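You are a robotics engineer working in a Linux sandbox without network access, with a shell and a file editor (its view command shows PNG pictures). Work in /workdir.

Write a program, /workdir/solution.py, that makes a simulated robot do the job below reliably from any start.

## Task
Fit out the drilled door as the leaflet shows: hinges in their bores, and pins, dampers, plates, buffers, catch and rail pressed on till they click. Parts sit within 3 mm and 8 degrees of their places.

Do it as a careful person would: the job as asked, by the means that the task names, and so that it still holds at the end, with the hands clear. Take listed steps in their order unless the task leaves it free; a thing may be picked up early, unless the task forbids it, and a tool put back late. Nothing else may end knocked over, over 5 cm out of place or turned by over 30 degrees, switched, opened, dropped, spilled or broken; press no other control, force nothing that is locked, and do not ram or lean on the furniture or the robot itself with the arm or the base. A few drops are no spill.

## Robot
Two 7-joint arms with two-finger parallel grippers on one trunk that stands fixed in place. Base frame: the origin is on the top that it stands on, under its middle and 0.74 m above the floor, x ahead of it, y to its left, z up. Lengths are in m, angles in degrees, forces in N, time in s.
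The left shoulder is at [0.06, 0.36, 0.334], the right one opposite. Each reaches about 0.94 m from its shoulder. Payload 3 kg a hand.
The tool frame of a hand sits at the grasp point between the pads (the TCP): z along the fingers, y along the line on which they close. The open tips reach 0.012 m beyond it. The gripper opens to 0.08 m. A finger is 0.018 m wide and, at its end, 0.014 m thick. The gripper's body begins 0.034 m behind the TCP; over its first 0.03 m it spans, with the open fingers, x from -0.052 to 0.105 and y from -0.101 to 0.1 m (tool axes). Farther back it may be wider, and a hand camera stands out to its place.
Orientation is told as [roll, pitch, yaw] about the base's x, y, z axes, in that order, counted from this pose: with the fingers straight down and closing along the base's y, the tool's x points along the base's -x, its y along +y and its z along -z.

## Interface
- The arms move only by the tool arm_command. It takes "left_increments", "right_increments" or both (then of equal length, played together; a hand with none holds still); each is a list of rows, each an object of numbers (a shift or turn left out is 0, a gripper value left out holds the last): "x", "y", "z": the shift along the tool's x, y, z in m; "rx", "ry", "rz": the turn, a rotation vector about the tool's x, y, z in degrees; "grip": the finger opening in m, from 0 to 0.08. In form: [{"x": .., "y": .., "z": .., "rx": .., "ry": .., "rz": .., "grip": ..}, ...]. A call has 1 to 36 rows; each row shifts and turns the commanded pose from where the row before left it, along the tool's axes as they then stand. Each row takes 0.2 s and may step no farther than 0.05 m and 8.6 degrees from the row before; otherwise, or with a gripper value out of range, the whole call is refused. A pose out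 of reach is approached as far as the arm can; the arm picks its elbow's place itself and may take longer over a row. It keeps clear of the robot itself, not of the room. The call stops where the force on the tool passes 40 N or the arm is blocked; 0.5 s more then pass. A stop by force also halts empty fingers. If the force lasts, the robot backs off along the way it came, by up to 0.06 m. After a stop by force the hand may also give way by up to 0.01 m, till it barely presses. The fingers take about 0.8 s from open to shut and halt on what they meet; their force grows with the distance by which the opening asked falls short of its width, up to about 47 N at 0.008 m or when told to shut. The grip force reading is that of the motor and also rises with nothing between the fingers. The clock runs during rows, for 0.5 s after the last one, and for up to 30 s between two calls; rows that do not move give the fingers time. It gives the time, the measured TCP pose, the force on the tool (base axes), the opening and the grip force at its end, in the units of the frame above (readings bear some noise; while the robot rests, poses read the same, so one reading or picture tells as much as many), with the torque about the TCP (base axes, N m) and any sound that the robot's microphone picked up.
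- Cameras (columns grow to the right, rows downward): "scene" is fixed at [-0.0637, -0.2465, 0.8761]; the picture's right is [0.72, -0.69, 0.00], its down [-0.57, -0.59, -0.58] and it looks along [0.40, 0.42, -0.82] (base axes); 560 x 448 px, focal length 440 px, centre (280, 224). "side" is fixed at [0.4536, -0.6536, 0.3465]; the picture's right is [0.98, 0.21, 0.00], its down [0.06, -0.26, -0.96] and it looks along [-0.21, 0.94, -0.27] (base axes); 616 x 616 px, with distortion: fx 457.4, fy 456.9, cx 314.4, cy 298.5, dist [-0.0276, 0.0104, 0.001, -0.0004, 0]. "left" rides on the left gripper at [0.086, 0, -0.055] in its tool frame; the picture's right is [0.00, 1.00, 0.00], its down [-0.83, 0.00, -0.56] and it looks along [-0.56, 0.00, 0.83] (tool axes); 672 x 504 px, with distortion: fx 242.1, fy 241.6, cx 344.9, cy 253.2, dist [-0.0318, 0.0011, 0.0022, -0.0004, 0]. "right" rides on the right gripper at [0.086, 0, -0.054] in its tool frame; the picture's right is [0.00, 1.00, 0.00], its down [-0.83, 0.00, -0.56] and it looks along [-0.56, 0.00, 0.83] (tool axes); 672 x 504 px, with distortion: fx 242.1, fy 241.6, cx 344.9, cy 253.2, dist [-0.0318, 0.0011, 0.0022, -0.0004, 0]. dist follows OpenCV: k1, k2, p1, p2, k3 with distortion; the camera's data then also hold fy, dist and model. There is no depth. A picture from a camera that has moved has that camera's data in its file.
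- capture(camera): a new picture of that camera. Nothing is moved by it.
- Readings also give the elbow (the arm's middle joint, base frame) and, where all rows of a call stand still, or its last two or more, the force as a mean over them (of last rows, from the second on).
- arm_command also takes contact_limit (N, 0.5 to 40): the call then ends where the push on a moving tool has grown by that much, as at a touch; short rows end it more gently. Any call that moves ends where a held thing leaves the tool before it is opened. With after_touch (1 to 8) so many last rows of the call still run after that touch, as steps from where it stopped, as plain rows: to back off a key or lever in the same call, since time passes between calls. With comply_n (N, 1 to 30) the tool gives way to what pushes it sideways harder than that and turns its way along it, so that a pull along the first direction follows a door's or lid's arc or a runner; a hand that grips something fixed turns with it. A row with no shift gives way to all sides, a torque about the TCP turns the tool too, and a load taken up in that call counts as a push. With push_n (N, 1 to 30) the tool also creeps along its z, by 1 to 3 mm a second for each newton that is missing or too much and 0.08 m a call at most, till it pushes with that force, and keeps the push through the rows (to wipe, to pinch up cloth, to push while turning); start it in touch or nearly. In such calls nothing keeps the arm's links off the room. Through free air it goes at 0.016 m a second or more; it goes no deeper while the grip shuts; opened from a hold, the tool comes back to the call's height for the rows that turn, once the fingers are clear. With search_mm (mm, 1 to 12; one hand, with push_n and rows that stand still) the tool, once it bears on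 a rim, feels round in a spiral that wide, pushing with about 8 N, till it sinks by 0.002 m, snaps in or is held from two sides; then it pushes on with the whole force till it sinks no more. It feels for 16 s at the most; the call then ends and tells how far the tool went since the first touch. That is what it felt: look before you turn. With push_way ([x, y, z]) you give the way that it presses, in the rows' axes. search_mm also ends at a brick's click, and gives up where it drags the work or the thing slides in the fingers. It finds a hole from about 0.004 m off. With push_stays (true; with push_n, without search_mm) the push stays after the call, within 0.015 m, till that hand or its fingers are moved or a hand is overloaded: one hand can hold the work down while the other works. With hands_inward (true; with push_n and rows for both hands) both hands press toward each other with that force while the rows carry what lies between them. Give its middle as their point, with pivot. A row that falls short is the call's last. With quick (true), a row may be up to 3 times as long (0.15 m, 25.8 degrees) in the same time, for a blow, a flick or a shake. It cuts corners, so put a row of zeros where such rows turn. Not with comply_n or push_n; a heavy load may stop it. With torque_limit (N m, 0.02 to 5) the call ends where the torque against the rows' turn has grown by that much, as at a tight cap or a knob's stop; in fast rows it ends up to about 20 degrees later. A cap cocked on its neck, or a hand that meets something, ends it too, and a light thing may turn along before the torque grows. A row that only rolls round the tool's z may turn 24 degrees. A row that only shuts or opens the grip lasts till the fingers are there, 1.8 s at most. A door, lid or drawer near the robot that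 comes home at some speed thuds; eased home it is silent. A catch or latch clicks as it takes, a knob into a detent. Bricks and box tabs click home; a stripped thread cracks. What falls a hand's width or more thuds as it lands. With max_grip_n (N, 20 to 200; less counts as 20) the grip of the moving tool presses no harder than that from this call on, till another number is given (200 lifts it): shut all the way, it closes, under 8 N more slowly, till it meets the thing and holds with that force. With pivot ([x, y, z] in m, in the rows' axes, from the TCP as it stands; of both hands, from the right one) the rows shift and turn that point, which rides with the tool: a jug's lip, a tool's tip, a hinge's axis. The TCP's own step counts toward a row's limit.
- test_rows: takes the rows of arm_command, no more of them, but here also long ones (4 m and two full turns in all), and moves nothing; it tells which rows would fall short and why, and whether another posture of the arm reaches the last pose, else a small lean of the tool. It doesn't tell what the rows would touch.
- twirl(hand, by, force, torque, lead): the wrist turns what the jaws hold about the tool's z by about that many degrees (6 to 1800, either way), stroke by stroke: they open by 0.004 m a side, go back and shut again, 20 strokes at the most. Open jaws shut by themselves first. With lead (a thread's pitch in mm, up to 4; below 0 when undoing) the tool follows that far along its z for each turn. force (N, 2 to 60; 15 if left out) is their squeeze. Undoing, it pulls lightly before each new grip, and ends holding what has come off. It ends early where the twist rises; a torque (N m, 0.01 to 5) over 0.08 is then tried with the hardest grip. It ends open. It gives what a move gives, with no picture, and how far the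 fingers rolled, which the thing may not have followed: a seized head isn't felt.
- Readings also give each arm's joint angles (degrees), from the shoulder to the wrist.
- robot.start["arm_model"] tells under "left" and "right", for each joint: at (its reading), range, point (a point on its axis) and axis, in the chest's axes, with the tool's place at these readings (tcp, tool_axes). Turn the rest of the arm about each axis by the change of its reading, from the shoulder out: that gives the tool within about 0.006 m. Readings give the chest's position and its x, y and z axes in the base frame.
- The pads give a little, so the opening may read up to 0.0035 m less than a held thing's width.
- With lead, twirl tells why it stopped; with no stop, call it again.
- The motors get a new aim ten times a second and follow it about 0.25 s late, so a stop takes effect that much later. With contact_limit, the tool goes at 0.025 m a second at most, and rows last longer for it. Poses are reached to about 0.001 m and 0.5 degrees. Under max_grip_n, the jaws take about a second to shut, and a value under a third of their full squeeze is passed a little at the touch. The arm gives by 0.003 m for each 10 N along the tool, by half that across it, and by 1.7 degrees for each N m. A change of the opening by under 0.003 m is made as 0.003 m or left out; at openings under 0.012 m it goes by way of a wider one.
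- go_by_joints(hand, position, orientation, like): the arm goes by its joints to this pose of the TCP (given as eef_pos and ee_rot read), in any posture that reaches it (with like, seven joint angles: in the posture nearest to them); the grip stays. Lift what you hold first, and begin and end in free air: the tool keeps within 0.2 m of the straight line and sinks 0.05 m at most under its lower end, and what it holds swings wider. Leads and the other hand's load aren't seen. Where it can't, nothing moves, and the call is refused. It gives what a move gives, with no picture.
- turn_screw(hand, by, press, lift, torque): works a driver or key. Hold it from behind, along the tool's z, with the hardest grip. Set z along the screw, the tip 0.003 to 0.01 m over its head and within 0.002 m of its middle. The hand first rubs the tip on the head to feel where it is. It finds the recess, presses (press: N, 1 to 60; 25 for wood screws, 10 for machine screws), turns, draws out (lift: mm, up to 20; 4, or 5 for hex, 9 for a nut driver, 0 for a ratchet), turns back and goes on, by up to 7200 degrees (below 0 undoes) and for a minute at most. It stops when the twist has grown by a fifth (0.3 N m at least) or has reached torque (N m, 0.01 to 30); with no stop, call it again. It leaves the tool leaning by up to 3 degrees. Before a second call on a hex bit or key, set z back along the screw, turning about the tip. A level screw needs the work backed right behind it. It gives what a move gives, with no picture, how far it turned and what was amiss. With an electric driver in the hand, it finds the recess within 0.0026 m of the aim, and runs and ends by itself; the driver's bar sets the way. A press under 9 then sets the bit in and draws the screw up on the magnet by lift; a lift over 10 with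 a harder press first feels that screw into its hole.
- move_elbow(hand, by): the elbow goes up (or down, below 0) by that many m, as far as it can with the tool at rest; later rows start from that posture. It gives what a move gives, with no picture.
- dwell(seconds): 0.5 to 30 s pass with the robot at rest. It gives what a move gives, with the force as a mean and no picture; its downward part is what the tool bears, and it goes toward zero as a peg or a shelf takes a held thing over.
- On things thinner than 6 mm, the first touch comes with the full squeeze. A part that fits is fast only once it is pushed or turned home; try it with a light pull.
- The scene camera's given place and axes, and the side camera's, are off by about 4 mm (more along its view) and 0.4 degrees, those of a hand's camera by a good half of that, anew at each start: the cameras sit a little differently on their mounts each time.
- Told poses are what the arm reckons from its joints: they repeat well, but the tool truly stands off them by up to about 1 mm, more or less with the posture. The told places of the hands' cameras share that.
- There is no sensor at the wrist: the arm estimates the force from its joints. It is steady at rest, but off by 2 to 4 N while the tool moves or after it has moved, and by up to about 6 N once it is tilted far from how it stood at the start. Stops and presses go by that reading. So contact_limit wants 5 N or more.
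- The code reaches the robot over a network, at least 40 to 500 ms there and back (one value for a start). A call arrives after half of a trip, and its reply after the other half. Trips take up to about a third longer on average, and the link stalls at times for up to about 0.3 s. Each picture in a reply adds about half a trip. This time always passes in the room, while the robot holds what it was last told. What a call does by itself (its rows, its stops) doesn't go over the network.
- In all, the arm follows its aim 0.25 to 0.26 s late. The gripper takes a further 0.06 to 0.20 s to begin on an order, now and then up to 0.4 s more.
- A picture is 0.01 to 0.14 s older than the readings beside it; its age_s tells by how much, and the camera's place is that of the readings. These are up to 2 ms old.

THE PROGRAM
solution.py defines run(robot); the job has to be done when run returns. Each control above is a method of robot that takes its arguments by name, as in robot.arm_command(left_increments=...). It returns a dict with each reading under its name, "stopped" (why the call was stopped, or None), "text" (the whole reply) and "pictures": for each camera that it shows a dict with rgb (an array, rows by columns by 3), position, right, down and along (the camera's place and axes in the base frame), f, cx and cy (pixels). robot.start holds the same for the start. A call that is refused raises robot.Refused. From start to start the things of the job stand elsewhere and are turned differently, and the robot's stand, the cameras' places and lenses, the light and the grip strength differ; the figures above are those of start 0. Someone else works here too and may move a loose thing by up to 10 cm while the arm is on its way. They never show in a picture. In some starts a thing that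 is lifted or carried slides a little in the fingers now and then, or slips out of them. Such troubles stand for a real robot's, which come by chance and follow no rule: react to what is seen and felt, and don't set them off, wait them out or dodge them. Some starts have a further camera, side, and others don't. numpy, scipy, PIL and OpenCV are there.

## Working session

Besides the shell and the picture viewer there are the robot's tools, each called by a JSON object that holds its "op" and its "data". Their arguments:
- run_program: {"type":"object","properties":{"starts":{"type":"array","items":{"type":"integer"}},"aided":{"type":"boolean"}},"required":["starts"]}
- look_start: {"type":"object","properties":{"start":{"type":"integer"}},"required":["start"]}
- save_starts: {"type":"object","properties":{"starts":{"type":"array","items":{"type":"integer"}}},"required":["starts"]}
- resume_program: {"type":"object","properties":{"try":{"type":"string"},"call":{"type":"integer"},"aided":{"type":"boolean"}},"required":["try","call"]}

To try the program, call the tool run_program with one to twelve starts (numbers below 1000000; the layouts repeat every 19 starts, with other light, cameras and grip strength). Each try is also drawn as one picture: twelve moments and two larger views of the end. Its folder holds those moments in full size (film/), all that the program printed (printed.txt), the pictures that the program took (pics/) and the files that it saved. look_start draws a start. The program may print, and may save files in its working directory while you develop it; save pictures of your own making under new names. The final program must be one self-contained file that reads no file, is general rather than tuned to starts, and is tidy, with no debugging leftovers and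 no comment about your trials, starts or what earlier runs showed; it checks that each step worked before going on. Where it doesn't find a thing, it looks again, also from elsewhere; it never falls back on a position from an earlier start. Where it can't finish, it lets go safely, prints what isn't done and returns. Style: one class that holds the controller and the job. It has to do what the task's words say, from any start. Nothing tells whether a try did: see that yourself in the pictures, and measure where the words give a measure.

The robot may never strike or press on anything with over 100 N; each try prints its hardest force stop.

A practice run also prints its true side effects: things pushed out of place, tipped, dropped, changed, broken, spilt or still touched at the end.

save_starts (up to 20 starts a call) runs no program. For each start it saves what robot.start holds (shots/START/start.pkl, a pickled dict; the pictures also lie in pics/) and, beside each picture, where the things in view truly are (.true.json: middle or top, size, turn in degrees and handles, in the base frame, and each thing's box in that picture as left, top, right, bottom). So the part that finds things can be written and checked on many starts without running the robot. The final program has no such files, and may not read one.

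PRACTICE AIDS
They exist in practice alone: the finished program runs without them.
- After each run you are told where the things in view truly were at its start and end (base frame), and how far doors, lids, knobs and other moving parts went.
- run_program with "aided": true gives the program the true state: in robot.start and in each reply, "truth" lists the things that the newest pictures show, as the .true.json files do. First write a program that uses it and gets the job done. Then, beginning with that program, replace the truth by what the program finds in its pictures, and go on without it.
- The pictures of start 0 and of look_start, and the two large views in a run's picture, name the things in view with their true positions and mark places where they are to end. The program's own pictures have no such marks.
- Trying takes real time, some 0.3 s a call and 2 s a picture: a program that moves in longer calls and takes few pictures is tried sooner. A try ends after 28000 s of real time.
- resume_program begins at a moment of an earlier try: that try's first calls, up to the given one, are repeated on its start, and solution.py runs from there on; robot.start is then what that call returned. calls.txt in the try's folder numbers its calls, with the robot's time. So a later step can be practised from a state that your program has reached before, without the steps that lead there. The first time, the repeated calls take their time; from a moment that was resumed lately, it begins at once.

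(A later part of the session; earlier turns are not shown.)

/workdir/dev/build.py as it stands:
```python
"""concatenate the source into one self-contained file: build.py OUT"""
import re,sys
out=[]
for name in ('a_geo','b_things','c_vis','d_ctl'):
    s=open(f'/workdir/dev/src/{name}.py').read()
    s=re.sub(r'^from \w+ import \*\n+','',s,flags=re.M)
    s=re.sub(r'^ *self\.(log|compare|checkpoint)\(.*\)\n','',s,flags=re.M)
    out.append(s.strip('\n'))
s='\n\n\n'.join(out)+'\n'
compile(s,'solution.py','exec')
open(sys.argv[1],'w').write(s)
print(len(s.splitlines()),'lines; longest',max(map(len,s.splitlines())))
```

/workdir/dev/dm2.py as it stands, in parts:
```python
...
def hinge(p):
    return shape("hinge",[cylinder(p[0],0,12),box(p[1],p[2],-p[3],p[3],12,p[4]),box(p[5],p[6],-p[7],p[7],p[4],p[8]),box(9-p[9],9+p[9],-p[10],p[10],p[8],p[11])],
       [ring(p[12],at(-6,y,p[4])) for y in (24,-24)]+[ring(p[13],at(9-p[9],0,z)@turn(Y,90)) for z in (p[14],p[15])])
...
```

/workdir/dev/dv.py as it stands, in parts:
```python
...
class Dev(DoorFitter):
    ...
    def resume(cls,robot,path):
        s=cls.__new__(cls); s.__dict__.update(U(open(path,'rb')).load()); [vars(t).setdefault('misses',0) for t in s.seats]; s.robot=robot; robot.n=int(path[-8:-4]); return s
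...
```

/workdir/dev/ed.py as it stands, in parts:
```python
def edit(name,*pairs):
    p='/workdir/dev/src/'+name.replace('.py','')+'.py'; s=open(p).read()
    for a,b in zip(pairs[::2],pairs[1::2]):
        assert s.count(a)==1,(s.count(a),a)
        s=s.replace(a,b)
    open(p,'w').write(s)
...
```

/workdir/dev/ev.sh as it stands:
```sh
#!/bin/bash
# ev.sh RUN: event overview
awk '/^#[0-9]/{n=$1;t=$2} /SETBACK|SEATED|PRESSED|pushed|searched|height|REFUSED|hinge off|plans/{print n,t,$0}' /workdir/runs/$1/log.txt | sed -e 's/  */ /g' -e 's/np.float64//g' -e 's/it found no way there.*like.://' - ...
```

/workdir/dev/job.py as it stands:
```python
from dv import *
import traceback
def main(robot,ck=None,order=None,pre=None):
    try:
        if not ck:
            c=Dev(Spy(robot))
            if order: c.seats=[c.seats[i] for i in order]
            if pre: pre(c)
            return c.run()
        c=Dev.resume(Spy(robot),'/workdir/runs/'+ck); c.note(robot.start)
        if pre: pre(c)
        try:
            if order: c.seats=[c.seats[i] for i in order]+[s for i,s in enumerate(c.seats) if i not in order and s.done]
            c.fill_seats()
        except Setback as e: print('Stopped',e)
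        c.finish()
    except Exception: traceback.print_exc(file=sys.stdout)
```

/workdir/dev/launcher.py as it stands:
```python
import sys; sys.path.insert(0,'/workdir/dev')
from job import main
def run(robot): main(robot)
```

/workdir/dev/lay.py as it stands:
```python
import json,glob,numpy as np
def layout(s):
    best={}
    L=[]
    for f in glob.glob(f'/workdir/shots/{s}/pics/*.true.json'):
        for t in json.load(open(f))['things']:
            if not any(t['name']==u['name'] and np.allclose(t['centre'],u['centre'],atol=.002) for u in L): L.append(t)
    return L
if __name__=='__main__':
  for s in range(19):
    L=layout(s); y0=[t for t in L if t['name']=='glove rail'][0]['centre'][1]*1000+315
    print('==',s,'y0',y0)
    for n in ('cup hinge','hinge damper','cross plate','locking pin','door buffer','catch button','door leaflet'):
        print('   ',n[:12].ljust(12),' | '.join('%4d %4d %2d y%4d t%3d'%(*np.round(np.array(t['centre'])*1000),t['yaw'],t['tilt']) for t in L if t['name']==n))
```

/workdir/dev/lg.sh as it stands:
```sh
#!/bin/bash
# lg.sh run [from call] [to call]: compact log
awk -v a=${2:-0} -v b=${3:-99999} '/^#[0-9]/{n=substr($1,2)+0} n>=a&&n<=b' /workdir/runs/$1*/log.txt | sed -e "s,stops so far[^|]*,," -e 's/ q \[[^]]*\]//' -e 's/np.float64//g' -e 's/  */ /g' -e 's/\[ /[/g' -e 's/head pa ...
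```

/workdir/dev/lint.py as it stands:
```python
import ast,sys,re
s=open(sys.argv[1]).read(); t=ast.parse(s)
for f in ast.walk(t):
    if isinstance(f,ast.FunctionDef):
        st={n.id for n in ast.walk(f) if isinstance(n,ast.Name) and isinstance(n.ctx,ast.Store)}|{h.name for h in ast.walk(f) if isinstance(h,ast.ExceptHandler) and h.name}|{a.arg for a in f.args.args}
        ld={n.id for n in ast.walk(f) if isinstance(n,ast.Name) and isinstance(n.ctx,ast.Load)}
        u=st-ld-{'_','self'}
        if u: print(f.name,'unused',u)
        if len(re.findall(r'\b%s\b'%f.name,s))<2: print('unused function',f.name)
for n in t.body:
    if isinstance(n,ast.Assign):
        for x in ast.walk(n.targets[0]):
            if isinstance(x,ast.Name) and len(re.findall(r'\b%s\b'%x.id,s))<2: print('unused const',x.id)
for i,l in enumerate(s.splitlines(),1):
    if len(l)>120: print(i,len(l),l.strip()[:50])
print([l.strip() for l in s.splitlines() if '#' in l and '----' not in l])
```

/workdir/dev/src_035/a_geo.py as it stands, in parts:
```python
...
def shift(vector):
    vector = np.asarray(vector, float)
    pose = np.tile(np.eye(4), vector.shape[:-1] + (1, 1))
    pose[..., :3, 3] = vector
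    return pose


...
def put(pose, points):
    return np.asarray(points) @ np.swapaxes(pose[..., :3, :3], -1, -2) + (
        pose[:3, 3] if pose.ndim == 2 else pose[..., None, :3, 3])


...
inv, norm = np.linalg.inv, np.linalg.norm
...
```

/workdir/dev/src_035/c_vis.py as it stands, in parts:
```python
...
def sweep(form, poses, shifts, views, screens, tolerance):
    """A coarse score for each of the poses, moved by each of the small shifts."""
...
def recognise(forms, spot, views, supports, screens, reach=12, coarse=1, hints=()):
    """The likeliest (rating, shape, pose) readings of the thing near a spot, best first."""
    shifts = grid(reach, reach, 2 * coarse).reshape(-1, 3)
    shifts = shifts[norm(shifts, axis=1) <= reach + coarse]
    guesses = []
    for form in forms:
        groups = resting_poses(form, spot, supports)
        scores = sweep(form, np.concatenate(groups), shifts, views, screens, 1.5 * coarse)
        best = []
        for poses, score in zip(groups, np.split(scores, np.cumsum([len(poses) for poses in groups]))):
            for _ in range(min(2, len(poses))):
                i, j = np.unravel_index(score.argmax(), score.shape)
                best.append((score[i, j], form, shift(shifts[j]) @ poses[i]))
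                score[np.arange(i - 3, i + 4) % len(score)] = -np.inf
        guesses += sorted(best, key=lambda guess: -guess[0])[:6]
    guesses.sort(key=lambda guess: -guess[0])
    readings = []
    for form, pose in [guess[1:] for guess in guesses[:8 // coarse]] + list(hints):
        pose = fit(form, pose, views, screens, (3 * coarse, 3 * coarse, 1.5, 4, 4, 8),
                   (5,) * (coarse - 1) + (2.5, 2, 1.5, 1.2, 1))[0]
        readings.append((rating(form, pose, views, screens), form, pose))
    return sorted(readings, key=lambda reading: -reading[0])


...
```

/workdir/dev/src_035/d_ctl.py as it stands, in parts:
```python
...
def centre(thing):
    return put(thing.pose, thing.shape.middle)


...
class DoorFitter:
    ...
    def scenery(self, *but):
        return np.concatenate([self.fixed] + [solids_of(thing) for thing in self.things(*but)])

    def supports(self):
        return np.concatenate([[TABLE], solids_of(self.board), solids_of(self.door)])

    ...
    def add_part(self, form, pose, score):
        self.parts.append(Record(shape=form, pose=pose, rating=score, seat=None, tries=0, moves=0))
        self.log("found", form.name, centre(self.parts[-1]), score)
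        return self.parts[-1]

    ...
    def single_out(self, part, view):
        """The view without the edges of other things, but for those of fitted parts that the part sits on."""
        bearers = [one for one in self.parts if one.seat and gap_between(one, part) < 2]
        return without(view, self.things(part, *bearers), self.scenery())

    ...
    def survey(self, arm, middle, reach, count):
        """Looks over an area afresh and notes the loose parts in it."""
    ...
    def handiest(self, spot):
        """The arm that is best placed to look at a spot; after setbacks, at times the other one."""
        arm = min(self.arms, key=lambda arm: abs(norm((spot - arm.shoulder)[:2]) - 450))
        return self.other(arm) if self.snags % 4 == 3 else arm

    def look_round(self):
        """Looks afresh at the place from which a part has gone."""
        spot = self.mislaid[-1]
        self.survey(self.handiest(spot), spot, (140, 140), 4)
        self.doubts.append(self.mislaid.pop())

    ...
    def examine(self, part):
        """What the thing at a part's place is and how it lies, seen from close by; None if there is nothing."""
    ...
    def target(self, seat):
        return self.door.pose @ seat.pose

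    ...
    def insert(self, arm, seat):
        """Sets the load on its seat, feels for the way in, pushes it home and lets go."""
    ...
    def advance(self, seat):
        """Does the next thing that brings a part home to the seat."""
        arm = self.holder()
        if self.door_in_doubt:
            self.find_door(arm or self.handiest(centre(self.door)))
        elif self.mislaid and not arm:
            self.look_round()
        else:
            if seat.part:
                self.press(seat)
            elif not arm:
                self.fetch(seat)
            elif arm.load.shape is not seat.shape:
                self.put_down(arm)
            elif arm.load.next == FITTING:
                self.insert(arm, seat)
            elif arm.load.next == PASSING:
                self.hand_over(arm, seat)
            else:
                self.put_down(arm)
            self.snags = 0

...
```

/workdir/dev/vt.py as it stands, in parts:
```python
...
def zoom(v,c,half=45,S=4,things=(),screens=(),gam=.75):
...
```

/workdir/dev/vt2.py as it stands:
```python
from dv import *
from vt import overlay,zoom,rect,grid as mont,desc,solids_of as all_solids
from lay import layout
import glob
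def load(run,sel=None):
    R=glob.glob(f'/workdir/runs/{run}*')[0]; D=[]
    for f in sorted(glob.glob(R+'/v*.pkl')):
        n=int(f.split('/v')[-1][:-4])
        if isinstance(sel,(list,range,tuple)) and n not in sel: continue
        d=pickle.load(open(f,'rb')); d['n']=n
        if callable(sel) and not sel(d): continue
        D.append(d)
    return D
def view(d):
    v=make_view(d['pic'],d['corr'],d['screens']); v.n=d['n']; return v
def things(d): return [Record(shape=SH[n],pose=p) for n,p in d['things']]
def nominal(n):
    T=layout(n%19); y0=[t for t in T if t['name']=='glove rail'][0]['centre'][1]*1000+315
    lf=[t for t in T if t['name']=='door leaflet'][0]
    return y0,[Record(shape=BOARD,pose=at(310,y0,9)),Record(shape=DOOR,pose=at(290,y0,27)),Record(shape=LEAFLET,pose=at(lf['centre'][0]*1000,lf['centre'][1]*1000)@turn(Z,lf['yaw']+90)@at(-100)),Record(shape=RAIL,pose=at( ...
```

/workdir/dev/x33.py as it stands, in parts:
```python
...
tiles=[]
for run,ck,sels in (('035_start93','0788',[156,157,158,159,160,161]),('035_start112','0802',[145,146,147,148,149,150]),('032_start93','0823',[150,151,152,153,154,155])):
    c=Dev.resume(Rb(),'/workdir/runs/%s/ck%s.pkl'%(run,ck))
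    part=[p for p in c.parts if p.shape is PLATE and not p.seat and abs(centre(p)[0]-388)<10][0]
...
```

```bash
cd /workdir/dev; cat > /tmp/e.py <<'E'
from ed import *
edit('c_vis','''    guesses.sort(key=lambda guess: -guess[0])
    readings = []
    for form, pose in [guess[1:] for guess in guesses[:8 // coarse]] + list(hints):
''','''    guesses = [guess[1:] for guess in sorted(guesses, key=lambda guess: -guess[0])[:8 // coarse]] + list(hints)
    for form, pose in hints:
        scores = sweep(form, pose[None], shifts / 2, views, screens, 1)[0]
        guesses += [(form, shift(shifts[j] / 2) @ pose) for j in np.argsort(-scores)[:2]]
    readings = []
    for form, pose in guesses:
''')
edit('d_ctl','''    def look_round(self):
        """Looks afresh at the place from which a part has gone."""
        spot = self.mislaid[-1]
        self.survey(self.handiest(spot), spot, (140, 140), 4)
''','''    def look_round(self, seat):
        """Looks afresh at the place from which a part has gone. A damper or plate may have slid down its hinge."""
        spot, home = self.mislaid[-1], Record(shape=seat.shape, pose=self.target(seat))
        self.survey(self.handiest(spot), spot, (140, 140), 4)
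        if seat.shape in (DAMPER, PLATE) and not seat.part and norm((centre(home) - spot)[:2]) < 40:
            rated, form, pose = self.examine(home) or (0, None, None)
            if form is seat.shape and norm(put(pose, form.middle) - centre(home)) < 5:
                seat.part = self.add_part(form, self.target(seat), rated)
                seat.part.seat = seat
''','self.look_round()','self.look_round(seat)')
E
PYTHONPATH=. python3 /tmp/e.py; grep -n "class Record" -A8 src/a_geo.py; cat > x35.py <<'E'
from vt2 import *
class Rb: n=0; truth=None; log=lambda s,*a:None
for run,ck,sels in (('035_start93','0788',([156,157,158],[159,160,161])),('035_start112','0802',([145,146,147],[148,149,150])),('032_start93','0823',([150,151,152],[153,154,155]))):
    c=Dev.resume(Rb(),'/workdir/runs/%s/ck%s.pkl'%(run,ck))
    part=[p for p in c.parts if p.shape is PLATE and not p.seat and abs(centre(p)[0]-388)<10][0]
    for sel in sels:
      for off in (0,0,0),(-2,1,0),(3,-2,1),(4,2,-1.5),(0,0,2):
        V=[c.single_out(part,view(d)) for d in load(run,sel)]; scr=c.scenery(part); p=shift(np.array(off,float))@part.pose
        r=recognise(SMALL_PARTS,put(p,PLATE.middle),V,c.supports(),scr,hints=[(PLATE,p),(PLATE,p@PLATE.flip)])
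        print(run,off,[(round(a),f.name,put(q,f.middle).round(1).tolist()) for a,f,q in r[:1]],[(round(a),f.name) for a,f,q in r if f is not PLATE][:1])
E
python3 x35.py
```

```text
035_start93 (0, 0, 0) [(98, 'plate', [390.7, -9.8, 71.4])] [(1, 'buffer')]
035_start93 (-2, 1, 0) [(98, 'plate', [390.7, -9.8, 71.3])] [(0, 'buffer')]
035_start93 (3, -2, 1) [(98, 'plate', [390.7, -9.8, 71.4])] [(1, 'buffer')]
035_start93 (4, 2, -1.5) [(96, 'plate', [390.7, -9.8, 71.3])] [(0, 'pin')]
035_start93 (0, 0, 2) [(89, 'plate', [390.9, -9.5, 71.9])] [(1, 'buffer')]
035_start93 (0, 0, 0) [(83, 'plate', [390.4, -9.7, 71.2])] [(3, 'buffer')]
035_start93 (-2, 1, 0) [(83, 'plate', [390.3, -9.7, 71.2])] [(4, 'buffer')]
035_start93 (3, -2, 1) [(81, 'plate', [390.5, -9.7, 71.3])] [(1, 'catch')]
035_start93 (4, 2, -1.5) [(83, 'plate', [390.1, -9.8, 71.0])] [(4, 'buffer')]
035_start93 (0, 0, 2) [(66, 'plate', [390.8, -9.9, 71.9])] [(3, 'buffer')]
035_start112 (0, 0, 0) [(80, 'plate', [389.9, -12.1, 71.2])] [(13, 'hinge')]
035_start112 (-2, 1, 0) [(80, 'plate', [389.9, -12.1, 71.2])] [(17, 'hinge')]
035_start112 (3, -2, 1) [(35, 'plate', [390.0, -11.9, 71.8])] [(1, 'catch')]
035_start112 (4, 2, -1.5) [(80, 'plate', [389.9, -12.0, 71.2])] [(2, 'catch')]
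035_start112 (0, 0, 2) [(32, 'plate', [390.3, -11.5, 72.3])] [(13, 'hinge')]
035_start112 (0, 0, 0) [(80, 'plate', [390.1, -12.2, 71.5])] [(3, 'buffer')]
035_start112 (-2, 1, 0) [(80, 'plate', [390.1, -12.2, 71.5])] [(3, 'buffer')]
035_start112 (3, -2, 1) [(77, 'plate', [390.2, -12.2, 71.6])] [(0, 'pin')]
035_start112 (4, 2, -1.5) [(79, 'plate', [389.9, -12.1, 71.4])] [(2, 'buffer')]
035_start112 (0, 0, 2) [(27, 'plate', [390.7, -12.2, 72.4])] [(3, 'buffer')]
032_start93 (0, 0, 0) [(82, 'plate', [389.0, -8.9, 71.2])] [(15, 'damper')]
032_start93 (-2, 1, 0) [(81, 'plate', [389.1, -9.2, 71.3])] [(13, 'damper')]
032_start93 (3, -2, 1) [(80, 'plate', [388.9, -8.8, 71.3])] [(11, 'damper')]
032_start93 (4, 2, -1.5) [(80, 'plate', [389.0, -8.7, 71.1])] [(15, 'damper')]
032_start93 (0, 0, 2) [(80, 'plate', [389.2, -9.4, 71.7])] [(15, 'damper')]
032_start93 (0, 0, 0) [(107, 'plate', [389.4, -9.0, 71.4])] [(10, 'hinge')]
032_start93 (-2, 1, 0) [(107, 'plate', [389.4, -9.0, 71.4])] [(15, 'hinge')]
032_start93 (3, -2, 1) [(106, 'plate', [389.4, -9.0, 71.4])] [(12, 'hinge')]
032_start93 (4, 2, -1.5) [(106, 'plate', [389.4, -9.0, 71.4])] [(20, 'hinge')]
032_start93 (0, 0, 2) [(105, 'plate', [389.4, -9.0, 71.4])] [(10, 'hinge')]
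```

```bash
cd /workdir/dev; cat > /tmp/e.py <<'E'
from ed import *
edit('c_vis','''        scores = sweep(form, pose[None], shifts / 2, views, screens, 1)[0]
        guesses += [(form, shift(shifts[j] / 2) @ pose) for j in np.argsort(-scores)[:2]]
''','''        poses = shift(np.outer([-2, 0, 2], Z)) @ pose
        scores = sweep(form, poses, shifts / 2, views, screens, 1)
        guesses += [(form, guess) for guess in shift(shifts[scores.argmax(1)] / 2) @ poses]
''')
E
PYTHONPATH=. python3 /tmp/e.py; time python3 x35.py; grep -n "Record" src/a_geo.py | head -3
```

```text
035_start93 (0, 0, 0) [(97, 'plate', [390.7, -9.8, 71.4])] [(1, 'buffer')]
035_start93 (-2, 1, 0) [(97, 'plate', [390.7, -9.8, 71.3])] [(0, 'buffer')]
035_start93 (3, -2, 1) [(98, 'plate', [390.7, -9.8, 71.4])] [(1, 'buffer')]
035_start93 (4, 2, -1.5) [(97, 'plate', [390.7, -9.8, 71.4])] [(0, 'pin')]
035_start93 (0, 0, 2) [(97, 'plate', [390.7, -9.8, 71.4])] [(1, 'buffer')]
035_start93 (0, 0, 0) [(83, 'plate', [390.3, -9.7, 71.2])] [(3, 'buffer')]
035_start93 (-2, 1, 0) [(83, 'plate', [390.3, -9.7, 71.2])] [(4, 'buffer')]
035_start93 (3, -2, 1) [(82, 'plate', [390.2, -9.7, 71.2])] [(1, 'catch')]
035_start93 (4, 2, -1.5) [(84, 'plate', [390.3, -9.7, 71.2])] [(4, 'buffer')]
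035_start93 (0, 0, 2) [(83, 'plate', [390.3, -9.7, 71.2])] [(3, 'buffer')]
035_start112 (0, 0, 0) [(77, 'plate', [389.8, -12.1, 71.1])] [(13, 'hinge')]
035_start112 (-2, 1, 0) [(80, 'plate', [389.9, -12.1, 71.2])] [(17, 'hinge')]
035_start112 (3, -2, 1) [(80, 'plate', [389.9, -12.1, 71.2])] [(1, 'catch')]
035_start112 (4, 2, -1.5) [(80, 'plate', [389.9, -12.0, 71.2])] [(2, 'catch')]
035_start112 (0, 0, 2) [(77, 'plate', [389.8, -12.5, 71.1])] [(13, 'hinge')]
035_start112 (0, 0, 0) [(79, 'plate', [390.1, -12.2, 71.5])] [(3, 'buffer')]
035_start112 (-2, 1, 0) [(80, 'plate', [390.1, -12.2, 71.5])] [(3, 'buffer')]
035_start112 (3, -2, 1) [(79, 'plate', [390.1, -12.2, 71.5])] [(0, 'pin')]
035_start112 (4, 2, -1.5) [(79, 'plate', [390.1, -12.2, 71.5])] [(2, 'buffer')]
035_start112 (0, 0, 2) [(79, 'plate', [390.1, -12.2, 71.5])] [(3, 'buffer')]
032_start93 (0, 0, 0) [(82, 'plate', [389.0, -8.9, 71.2])] [(15, 'damper')]
032_start93 (-2, 1, 0) [(80, 'plate', [389.0, -9.2, 71.2])] [(13, 'damper')]
032_start93 (3, -2, 1) [(82, 'plate', [389.0, -8.8, 71.1])] [(11, 'damper')]
032_start93 (4, 2, -1.5) [(81, 'plate', [388.9, -8.9, 71.2])] [(15, 'damper')]
032_start93 (0, 0, 2) [(81, 'plate', [389.0, -8.9, 71.2])] [(15, 'damper')]
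032_start93 (0, 0, 0) [(107, 'plate', [389.4, -9.0, 71.4])] [(10, 'hinge')]
032_start93 (-2, 1, 0) [(107, 'plate', [389.4, -9.0, 71.4])] [(15, 'hinge')]
032_start93 (3, -2, 1) [(106, 'plate', [389.4, -9.0, 71.4])] [(12, 'hinge')]
032_start93 (4, 2, -1.5) [(107, 'plate', [389.4, -9.0, 71.4])] [(20, 'hinge')]
032_start93 (0, 0, 2) [(107, 'plate', [389.4, -9.0, 71.4])] [(10, 'hinge')]
8:from types import SimpleNamespace as Record
real	2m28.033s
user	2m17.655s
sys	0m7.908s
```

```bash
cd /workdir; ls runs/035_start93/ck07[89]* runs/035_start93/ck08[0-4]* | xargs -n1 basename | tr '\n' ' '; sed -n '/^79[3-7]/p' runs/035_start93/calls.txt | cut -c1-120; cat > solution.py <<'E'
import sys; sys.path.insert(0,'/workdir/dev')
from job import main
def run(robot): main(robot,ck='035_start93/ck0795.pkl')
E
head -3 runs/035_start93/calls.txt | cut -c1-150; cp -r dev/src dev/src_036
```

```text
ck0788.pkl ck0795.pkl ck0803.pkl ck0840.pkl 793 1435.1 s go_by_joints
794 1436.7 s go_by_joints
795 1436.8 s capture
796 1444.2 s go_by_joints
797 1444.4 s capture
1 2.2 s arm_command
2 3.7 s arm_command
3 5.5 s go_by_joints
```

{"op": "resume_program", "data": {"try": "035_start93", "call": 795, "aided": true}}

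```text
start 93: the program ran to its end; ended at 2171 s after 403 calls; force stops 3, the hardest at 44 N; side effects: none; picture: runs/036_start93/film.png
truly, at the start (base frame, m): cup hinge middle [0.52, 0.372, 0.035], turned -180.0 degrees; cup hinge middle [0.347, 0.378, 0.044], turned 91.0 degrees; hinge damper middle [0.298, 0.519, 0.011], turned -164.0 degrees; cross plate middle [0.236, 0.34, 0.021], turned -90.0 degrees; hinge damper middle [0.219, 0.501, 0.011], turned -151.0 degrees; cross plate middle [0.147, 0.486, 0.01], turned 32.0 degrees; locking pin middle [0.345, -0.109, 0.015], turned 117.0 degrees; locking pin middle [0.206, -0.178, 0.015], turned 38.0 degrees; locking pin middle [0.242, -0.18, 0.015], turned 105.0 degrees; locking pin middle [0.131, -0.189, 0.006], turned 32.0 degrees; door buffer middle [0.346, -0.314, 0.007], turned 165.0 degrees; door buffer middle [0.297, -0.318, 0.007], turned 31.0 degrees; catch button middle [0.231, -0.291, 0.011], turned -132.0 degrees; glove rail middle [0.31, -0.22, 0.04], turned 0.0 degrees; door leaflet middle [0.565, 0.095, 0.133], turned -90.0 degrees; drilled door middle [0.29, 0.095, 0.018], turned -90.0 degrees
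truly, at the end (base frame, m): cup hinge middle [0.381, -0.009, 0.05], turned -90.0 degrees; cup hinge middle [0.379, 0.201, 0.05], turned -90.0 degrees; hinge damper middle [0.382, 0.201, 0.048], turned -90.0 degrees; cross plate middle [0.39, 0.201, 0.071], turned -91.0 degrees; hinge damper middle [0.383, -0.009, 0.048], turned -90.0 degrees; cross plate middle [0.393, -0.009, 0.071], turned -90.0 degrees; locking pin middle [0.373, -0.033, 0.034], turned 82.0 degrees; locking pin middle [0.372, 0.177, 0.028], turned 101.0 degrees; locking pin middle [0.372, 0.015, 0.03], turned -102.0 degrees; locking pin middle [0.372, 0.225, 0.028], turned 16.0 degrees; door buffer middle [0.201, 0.251, 0.028], turned 94.0 degrees; door buffer middle [0.201, -0.059, 0.028], turned -93.0 degrees; catch button middle [0.203, 0.096, 0.026], turned -162.0 degrees; glove rail middle [0.266, 0.096, 0.042], turned -90.0 degrees; chopstick middle [0.176, -0.67, 0.002], turned -90.0 degrees; chopstick middle [0.16, -0.67, 0.002], turned -90.0 degrees
Trying again: the plate does not go in
Trying again: the plate does not click
Trying again: the hands cannot meet
The door is fitted out.
```

```bash
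cd /workdir/dev; W=170 ./ev.sh 036_start93; cat > x36.py <<'E'
from vt2 import *
import sys
for run in sys.argv[1:]:
    last=None
    for d in load(run,range(1,400)):
        T=[t for t in d['truth'] or () if t['name'] in('locking pin','cup hinge') and 360<t['centre'][0]*1000<395 and -45<t['centre'][1]*1000<25 and t['centre'][2]<.07]
        s=[(t['name'][-3:],(np.array(t['centre'])*1000).round().tolist(),t['tilt']) for t in T]
        if len(s)==3 and s!=last: print(run,d['n'],d['tag'][-50:],s); last=s
E
python3 x36.py 035_start93 036_start93 | cut -c1-220
```

```text
 plan plate; height 25.82 of 26; searched 25.32 [2.2 2.6]; pushed 25.32 [2.2 2.6] 0;#841 t1520 SETBACK the plate does not go in
 height 25.72 of 26; searched 18.26 [ 3.9 -0.9]; pushed 16.86 [6.1 0.4] 0;#873 t1584 SEATED plate False
#885 t1603 PRESSED plate -0.1 0 False
#892 t1613 SETBACK the plate does not click
 plan plate;#910 t1653 SETBACK the hands cannot meet
 height 25.14 of 26; searched 0.26 [ 0.5 -0.8]; pushed 0.26 [ 0.5 -0.8] 1;#956 t1741 SEATED plate True
 plan buffer; plan buffer; height 8.31 of 9.1; pushed 1.31 [ 0.5 -0.4] 0;#1053 t1922 SEATED buffer False
#1064 t1936 PRESSED buffer -0.08 1 False
 plan buffer; height 0.81 of 9.1; pushed -0.6 [ 0.3 -0.5] 1;#1119 t2034 SEATED buffer True
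 plan catch; height 2.25 of 12; pushed 0.95 [0.3 0.5] 1;#1159 t2100 SEATED catch True
 plan rail; height 0.3 of 11; pushed -1.6 [0.1 0.1] 1;#1194 t2164 SEATED rail True
035_start93 98 fill_seats/insert/hold_over/sight_door [('nge', [377.0, -10.0, 50.0], 0), ('pin', [372.0, -35.0, 53.0], 5), ('pin', [371.0, 14.0, 28.0], 3)]
035_start93 99 fill_seats/insert/sight_door [('nge', [377.0, -10.0, 50.0], 0), ('pin', [371.0, -34.0, 28.0], 3), ('pin', [371.0, 14.0, 28.0], 3)]
035_start93 106 fill_seats/insert/sight_door [('nge', [377.0, -10.0, 50.0], 1), ('pin', [371.0, -34.0, 28.0], 2), ('pin', [371.0, 14.0, 28.0], 2)]
035_start93 128 fill_seats/insert/sight_door [('nge', [378.0, -10.0, 50.0], 1), ('pin', [372.0, -34.0, 28.0], 1), ('pin', [371.0, 14.0, 28.0], 1)]
035_start93 135 fill_seats/insert/sight_door [('nge', [379.0, -10.0, 50.0], 1), ('pin', [372.0, -34.0, 28.0], 1), ('pin', [372.0, 14.0, 28.0], 1)]
035_start93 154 fill_seats/insert/sight_door [('nge', [379.0, -10.0, 50.0], 2), ('pin', [372.0, -34.0, 28.0], 1), ('pin', [372.0, 14.0, 28.0], 1)]
035_start93 156 press/review/examine/close_views [('nge', [379.0, -10.0, 50.0], 3), ('pin', [372.0, -34.0, 28.0], 2), ('pin', [372.0, 14.0, 28.0], 2)]
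036_start93 162 fill_seats/look_round/survey [('nge', [380.0, -10.0, 50.0], 5), ('pin', [372.0, -34.0, 33.0], 2), ('pin', [372.0, 14.0, 29.0], 4)]
036_start93 173 fill_seats/insert/hold_over/sight_load [('nge', [380.0, -10.0, 50.0], 5), ('pin', [372.0, -34.0, 33.0], 2), ('pin', [372.0, 14.0, 29.0], 3)]
036_start93 178 main/fill_seats/find_door [('nge', [381.0, -9.0, 51.0], 7), ('pin', [373.0, -34.0, 34.0], 4), ('pin', [372.0, 14.0, 30.0], 3)]
036_start93 186 main/fill_seats/insert/sight_door [('nge', [382.0, -10.0, 51.0], 8), ('pin', [373.0, -34.0, 34.0], 4), ('pin', [372.0, 14.0, 30.0], 4)]
036_start93 188 press/review/examine/close_views [('nge', [382.0, -9.0, 51.0], 8), ('pin', [373.0, -33.0, 34.0], 4), ('pin', [373.0, 15.0, 30.0], 4)]
036_start93 195 main/fill_seats/hand_over/sight_load [('nge', [381.0, -9.0, 50.0], 6), ('pin', [373.0, -33.0, 34.0], 4), ('pin', [373.0, 15.0, 30.0], 3)]
036_start93 204 main/fill_seats/insert/sight_door [('nge', [381.0, -10.0, 50.0], 5), ('pin', [373.0, -33.0, 34.0], 3), ('pin', [372.0, 14.0, 30.0], 1)]
036_start93 219 main/fill_seats/insert/sight_door [('nge', [381.0, -10.0, 50.0], 5), ('pin', [373.0, -33.0, 34.0], 2), ('pin', [372.0, 15.0, 30.0], 1)]
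036_start93 221 fetch/inspect/examine/close_views [('nge', [381.0, -9.0, 50.0], 6), ('pin', [373.0, -33.0, 34.0], 2), ('pin', [372.0, 15.0, 30.0], 1)]
036_start93 231 main/fill_seats/insert/sight_door [('nge', [381.0, -9.0, 50.0], 6), ('pin', [372.0, -33.0, 34.0], 2), ('pin', [372.0, 15.0, 30.0], 1)]
036_start93 245 main/fill_seats/insert/sight_door [('nge', [381.0, -9.0, 50.0], 6), ('pin', [373.0, -33.0, 34.0], 2), ('pin', [372.0, 15.0, 30.0], 1)]
```

```bash
cd /workdir/dev; W=200 ./lg.sh 036_start93 0 800 | head -20; echo; W=200 ./lg.sh 035_start93 758 781; grep -c . ../runs/036_start93/calls.txt; diff <(head -795 ../runs/035_start93/calls.txt) <(head -795 ../runs/036_start93/calls.txt) | head -12
```

```text
#796 t1433 R J err [0.3 -0.4 0. ] dq 4 -> [390.9 -84.8 174.4] [2.8 -9.4 60.1] F [0.2 1.9 -0.6] gap 80.1 
 view 162 fill_seats/look_round/survey
#798 t1438 R J err [-0.4 0.4 0.3] dq 2 -> [358.3 51.3 181.5] [2.2 -12.8 -153.2] F [-0.6 0.7 -0.4] gap 80.1 
 view 163 fill_seats/look_round/survey
#800 t1440 R J err [0.4 0.1 -0.1] dq 2 -> [243.8 77.9 179.5] [16.3 -23.1 -83. ] F [-0.2 2.9 0. ] gap 80.1 
 view 164 fill_seats/look_round/survey

#759 t1373 L [-0.5 -0.8 8.6] x1 -> [380.6 -8.7 112.6] [0.2 -1.3 179.6] F [2.2 -0.3 2. ] gap 21.3 
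#760 t1374 L [0. 0.7 0.4] x1 -> [380.5 -9.6 112.2] [-0.1 -1.8 -179.9] F [2.4 1.1 0.4] gap 21.3 
#761 t1378 L [1.3 -0. 33. ] x17 {cl: 8} -> [382.1 -9.6 81. ] [0. -1.5 -179.8] F [1.8 1.6 5. ] gap 21.3 
 height -0.16 of 26
#762 t1381 L [0. 0. 0.] x8 {'push_n': 26, 'push_way': [0.03, -0.0, 1.0]} -> [382.6 -9.9 80.9] [0. -1.7 -179.8] F [-3.3 7.3 25.2] gap 21.3 
#763 t1383 L [-0.8 -0.9 0. ] x8 {'push_n': 26, 'push_way': [0.03, -0.0, 1.0]} -> [382.4 -9.7 80.8] [0.1 -1.6 -179.8] F [-1.2 5.8 24.4] gap 21.3 
#764 t1385 L [-0.4 -0.6 0. ] x8 {'push_n': 26, 'push_way': [0.03, -0.0, 1.0]} -> [382.2 -9.8 80.8] [0.1 -1.3 -179.9] F [1.6 3.9 24.6] gap 21.3 
 pushed -0.34 [1.7 -0.4] 0
#765 t1387 L [0 0 0] x1 [28.8] -> [382. -9.6 80.7] [0.1 -1.3 -179.9] F [0.9 -0.5 0.3] gap 28.3 
#766 t1388 L [0. 0. -35.] x3 -> [380.9 -8. 106.1] [0.1 -1.3 -179.8] F [0.4 -0.1 -0.3] gap 28.3 
 view 154 fill_seats/insert/sight_door
 refit door [0.2 -0.2 -0. ] [0. 0. -0.] 783.88 1026.31
 TRUTH plate [389. -10. 71.] yaw 90.0 tilt 178 mine-true [-2. 1.3 0.2] my tilt 0 yaw -89
 SEATED plate False
 CHECKPOINT 767
#768 t1390 L [0 0 0] x1 [18.5] -> [380.9 -8.1 105.8] [0.1 -1.3 -179.9] F [0.4 0. -0.3] gap 18.5 
#769 t1391 L [4.4 0.6 -20.5] x2 -> [386.2 -9.3 126.5] [-0.1 -0.3 -179.4] F [0.5 0.9 0.1] gap 18.5 
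 view 155 fill_seats/press/sight_door
 refit door [-0.1 -0.3 -0.2] [0. 0. 0.] 893.15 1108.67
#771 t1392 L [-0.6 -0.3 3.5] x1 -> [386.3 -8. 122.7] [-0.1 -0.4 -179.4] F [1.4 1. 2.3] gap 18.5 
#772 t1393 L [-0.8 1. -0.3] x1 -> [384.6 -9.9 122.8] [-0.2 0.2 -179.4] F [1.1 0.7 1. ] gap 18.5 
#773 t1394 L [1. -0.9 -0.2] x1 -> [385.8 -9.2 123.3] [0.3 0.2 -179.4] F [1.7 1.4 1.9] gap 18.5 
#774 t1398 L [-0.3 -0.3 34.3] x18 {cl: 7} -> [386.2 -9. 95.9] [-0.2 0.1 -179.4] F [1.6 -0.7 3.4] gap 18.5 row 17 (left hand): TOUCH
#775 t1400 L [0. 0. 0.] x8 {'push_n': 18, 'push_way': [-0.0, 0.0, 1.0]} -> [386.4 -9.2 95.6] [0. 0.2 -179.4] F [0.9 2.6 18.8] gap 18.5 
#776 t1403 L [0. 0. 0.] x8 {'push_n': 30, 'push_way': [-0.0, -0.0, 1.0]} -> [386.9 -9.5 95.3] [0. 0.1 -179.4] F [-1.4 6.6 31.4] gap 18.5 
#777 t1404 L [-0. -0. 8.] x8 -> [387.4 -10. 95.6] [0. 0. -179.4] F [-0.1 0.1 4.8] gap 18.5 | row 6 (left hand): the force on the tool passed its limit at 41 N (the readings are from after the stop); t
#778 t1406 L [-0. 0. -30.] x3 -> [387.9 -9.7 124.5] [0. 0.1 -179.3] F [1.1 0.1 -0.1] gap 18.5 
 PRESSED plate 0.55 0 False
#779 t1409 L J err [-0. -1.1 -0.5] dq 1 -> [558.4 243.2 336.3] [16.5 -3.8 -86.5] F [1.4 0.2 1.8] gap 18.5 
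#780 t1411 L J err [-0.6 -0.7 -0.1] dq 1 -> [335.1 634.8 381.3] [-0.2 -0.1 45.1] F [2.1 0.2 1.2] gap 18.5 
#781 t1414 R J err [0.4 0.8 0.2] dq 0 -> [443.9 -262.5 228. ] [5.8 26.1 -20.6] F [0.1 1. -0.3] gap 80.1 
1198
369,422c369,422
< 369 705.9 s capture
< 370 707.9 s arm_command
< 371 710.5 s go_by_joints
< 372 713.1 s go_by_joints
< 373 715.0 s go_by_joints
< 374 715.1 s capture
< 375 717.6 s go_by_joints
< 376 718.8 s go_by_joints
< 377 718.9 s capture
< 378 720.9 s arm_command
< 379 723.0 s go_by_joints
```

```bash
cd /workdir/dev; cat > x37.py <<'E'
from vt2 import *
tiles=[]
for run,sels in (('035_start93',[128,154,157,160,162,163]),('036_start93',[162,163,166,167,168,188])):
    for d in load(run,sels):
        v=view(d); tiles.append(zoom(v,np.array([376,-10,40.]),44,3))
        print(run,d['n'],d['tag'][-40:],[(t['name'],(np.array(t['centre'])*1000).round().tolist(),t['tilt']) for t in d['truth'] if 'door' in t['name'] and 'drill' in t['name'] or t['name'] in('locking pin','cup hinge') and t['centre'][1]<.05])
cv2.imwrite('/tmp/m.png',np.vstack([np.hstack(tiles[i:i+6]) for i in (0,6)]))
E
python3 x37.py | cut -c1-260
```

```text
035_start93 128 fill_seats/insert/sight_door [('cup hinge', [378.0, -10.0, 50.0], 1), ('locking pin', [372.0, -34.0, 28.0], 1), ('locking pin', [371.0, 14.0, 28.0], 1), ('drilled door', [290.0, 95.0, 18.0], 0)]
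035_start93 154 fill_seats/insert/sight_door [('cup hinge', [379.0, -10.0, 50.0], 2), ('locking pin', [372.0, -34.0, 28.0], 1), ('locking pin', [372.0, 14.0, 28.0], 1), ('drilled door', [290.0, 95.0, 18.0], 0)]
035_start93 157 press/review/examine/close_views [('cup hinge', [379.0, -10.0, 50.0], 3), ('locking pin', [372.0, -34.0, 28.0], 2), ('locking pin', [372.0, 14.0, 28.0], 2)]
035_start93 160 fetch/inspect/examine/close_views [('cup hinge', [379.0, -10.0, 50.0], 3), ('locking pin', [372.0, -34.0, 28.0], 2), ('locking pin', [372.0, 14.0, 28.0], 2), ('drilled door', [290.0, 95.0, 18.0], 0)]
035_start93 162 fill_seats/look_round/survey [('cup hinge', [379.0, -10.0, 50.0], 3), ('locking pin', [372.0, -34.0, 28.0], 2), ('locking pin', [372.0, 14.0, 28.0], 2), ('drilled door', [290.0, 95.0, 18.0], 0)]
035_start93 163 fill_seats/look_round/survey [('cup hinge', [379.0, -10.0, 50.0], 3), ('locking pin', [372.0, -34.0, 28.0], 2), ('locking pin', [372.0, 14.0, 28.0], 2), ('drilled door', [290.0, 95.0, 18.0], 0)]
036_start93 162 fill_seats/look_round/survey [('cup hinge', [380.0, -10.0, 50.0], 5), ('locking pin', [372.0, -34.0, 33.0], 2), ('locking pin', [372.0, 14.0, 29.0], 4), ('drilled door', [290.0, 95.0, 18.0], 0)]
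036_start93 163 fill_seats/look_round/survey [('cup hinge', [380.0, -10.0, 50.0], 5), ('locking pin', [372.0, -34.0, 33.0], 2), ('locking pin', [372.0, 14.0, 29.0], 4), ('drilled door', [290.0, 95.0, 18.0], 0)]
036_start93 166 look_round/examine/close_views [('cup hinge', [380.0, -10.0, 50.0], 5), ('locking pin', [372.0, -34.0, 33.0], 2), ('locking pin', [372.0, 14.0, 29.0], 4), ('drilled door', [290.0, 95.0, 18.0], 0)]
036_start93 167 look_round/examine/close_views [('cup hinge', [380.0, -10.0, 50.0], 5), ('locking pin', [372.0, -34.0, 33.0], 2), ('locking pin', [372.0, 14.0, 29.0], 4), ('drilled door', [290.0, 95.0, 18.0], 0)]
036_start93 168 look_round/examine/close_views [('cup hinge', [380.0, -10.0, 50.0], 5), ('locking pin', [372.0, -34.0, 33.0], 2), ('locking pin', [372.0, 14.0, 29.0], 4), ('drilled door', [290.0, 95.0, 18.0], 0)]
036_start93 188 press/review/examine/close_views [('cup hinge', [382.0, -9.0, 51.0], 8), ('locking pin', [373.0, -33.0, 34.0], 4), ('locking pin', [373.0, 15.0, 30.0], 4)]
```

View /tmp/m.png

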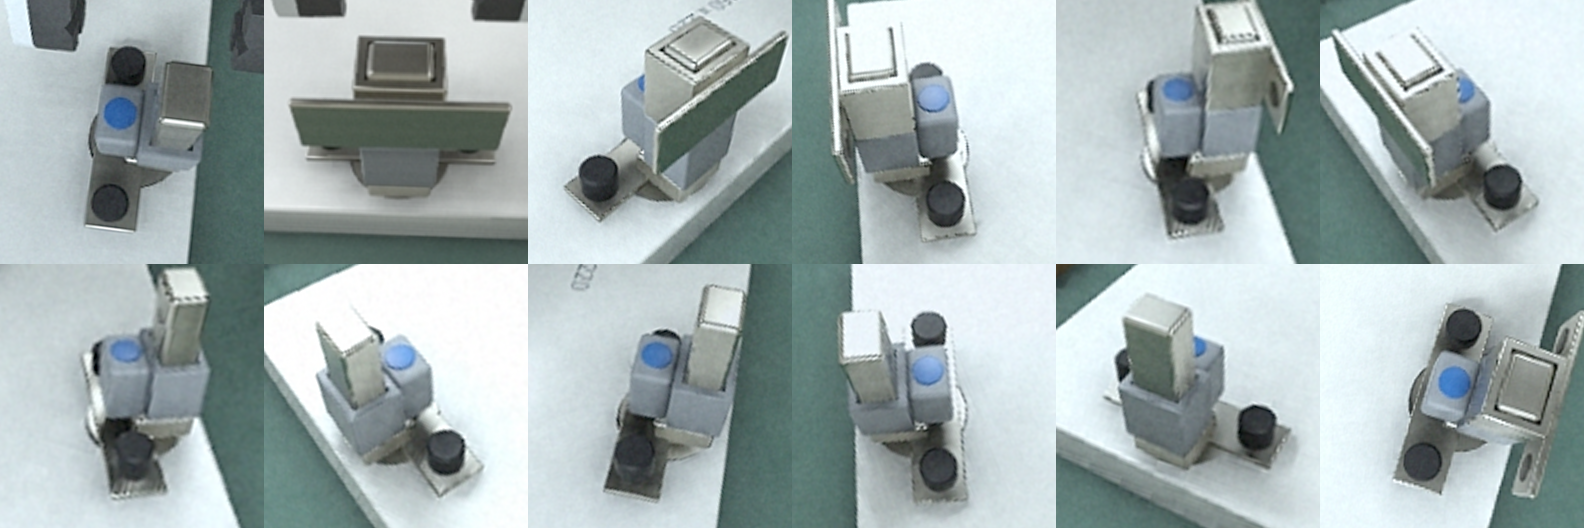

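```bash
cd /workdir; cp dev/launcher.py solution.py; python3 dev/build.py /tmp/sol.py && python3 dev/lint.py /tmp/sol.py; wc -l /tmp/sol.py; ls runs | wc -l; rm -f runs/0[01]*/v*.pkl runs/02[0-6]*/v*.pkl; df -h /workdir | tail -1
```

```text
1855 lines; longest 120
unused function __init__
['# The rail is fitted with the hand leaning aside and its camera above the bar, so that it sees a post.']
1855 /tmp/sol.py
160
/dev/vda        252G   27G   55G  33% /
```

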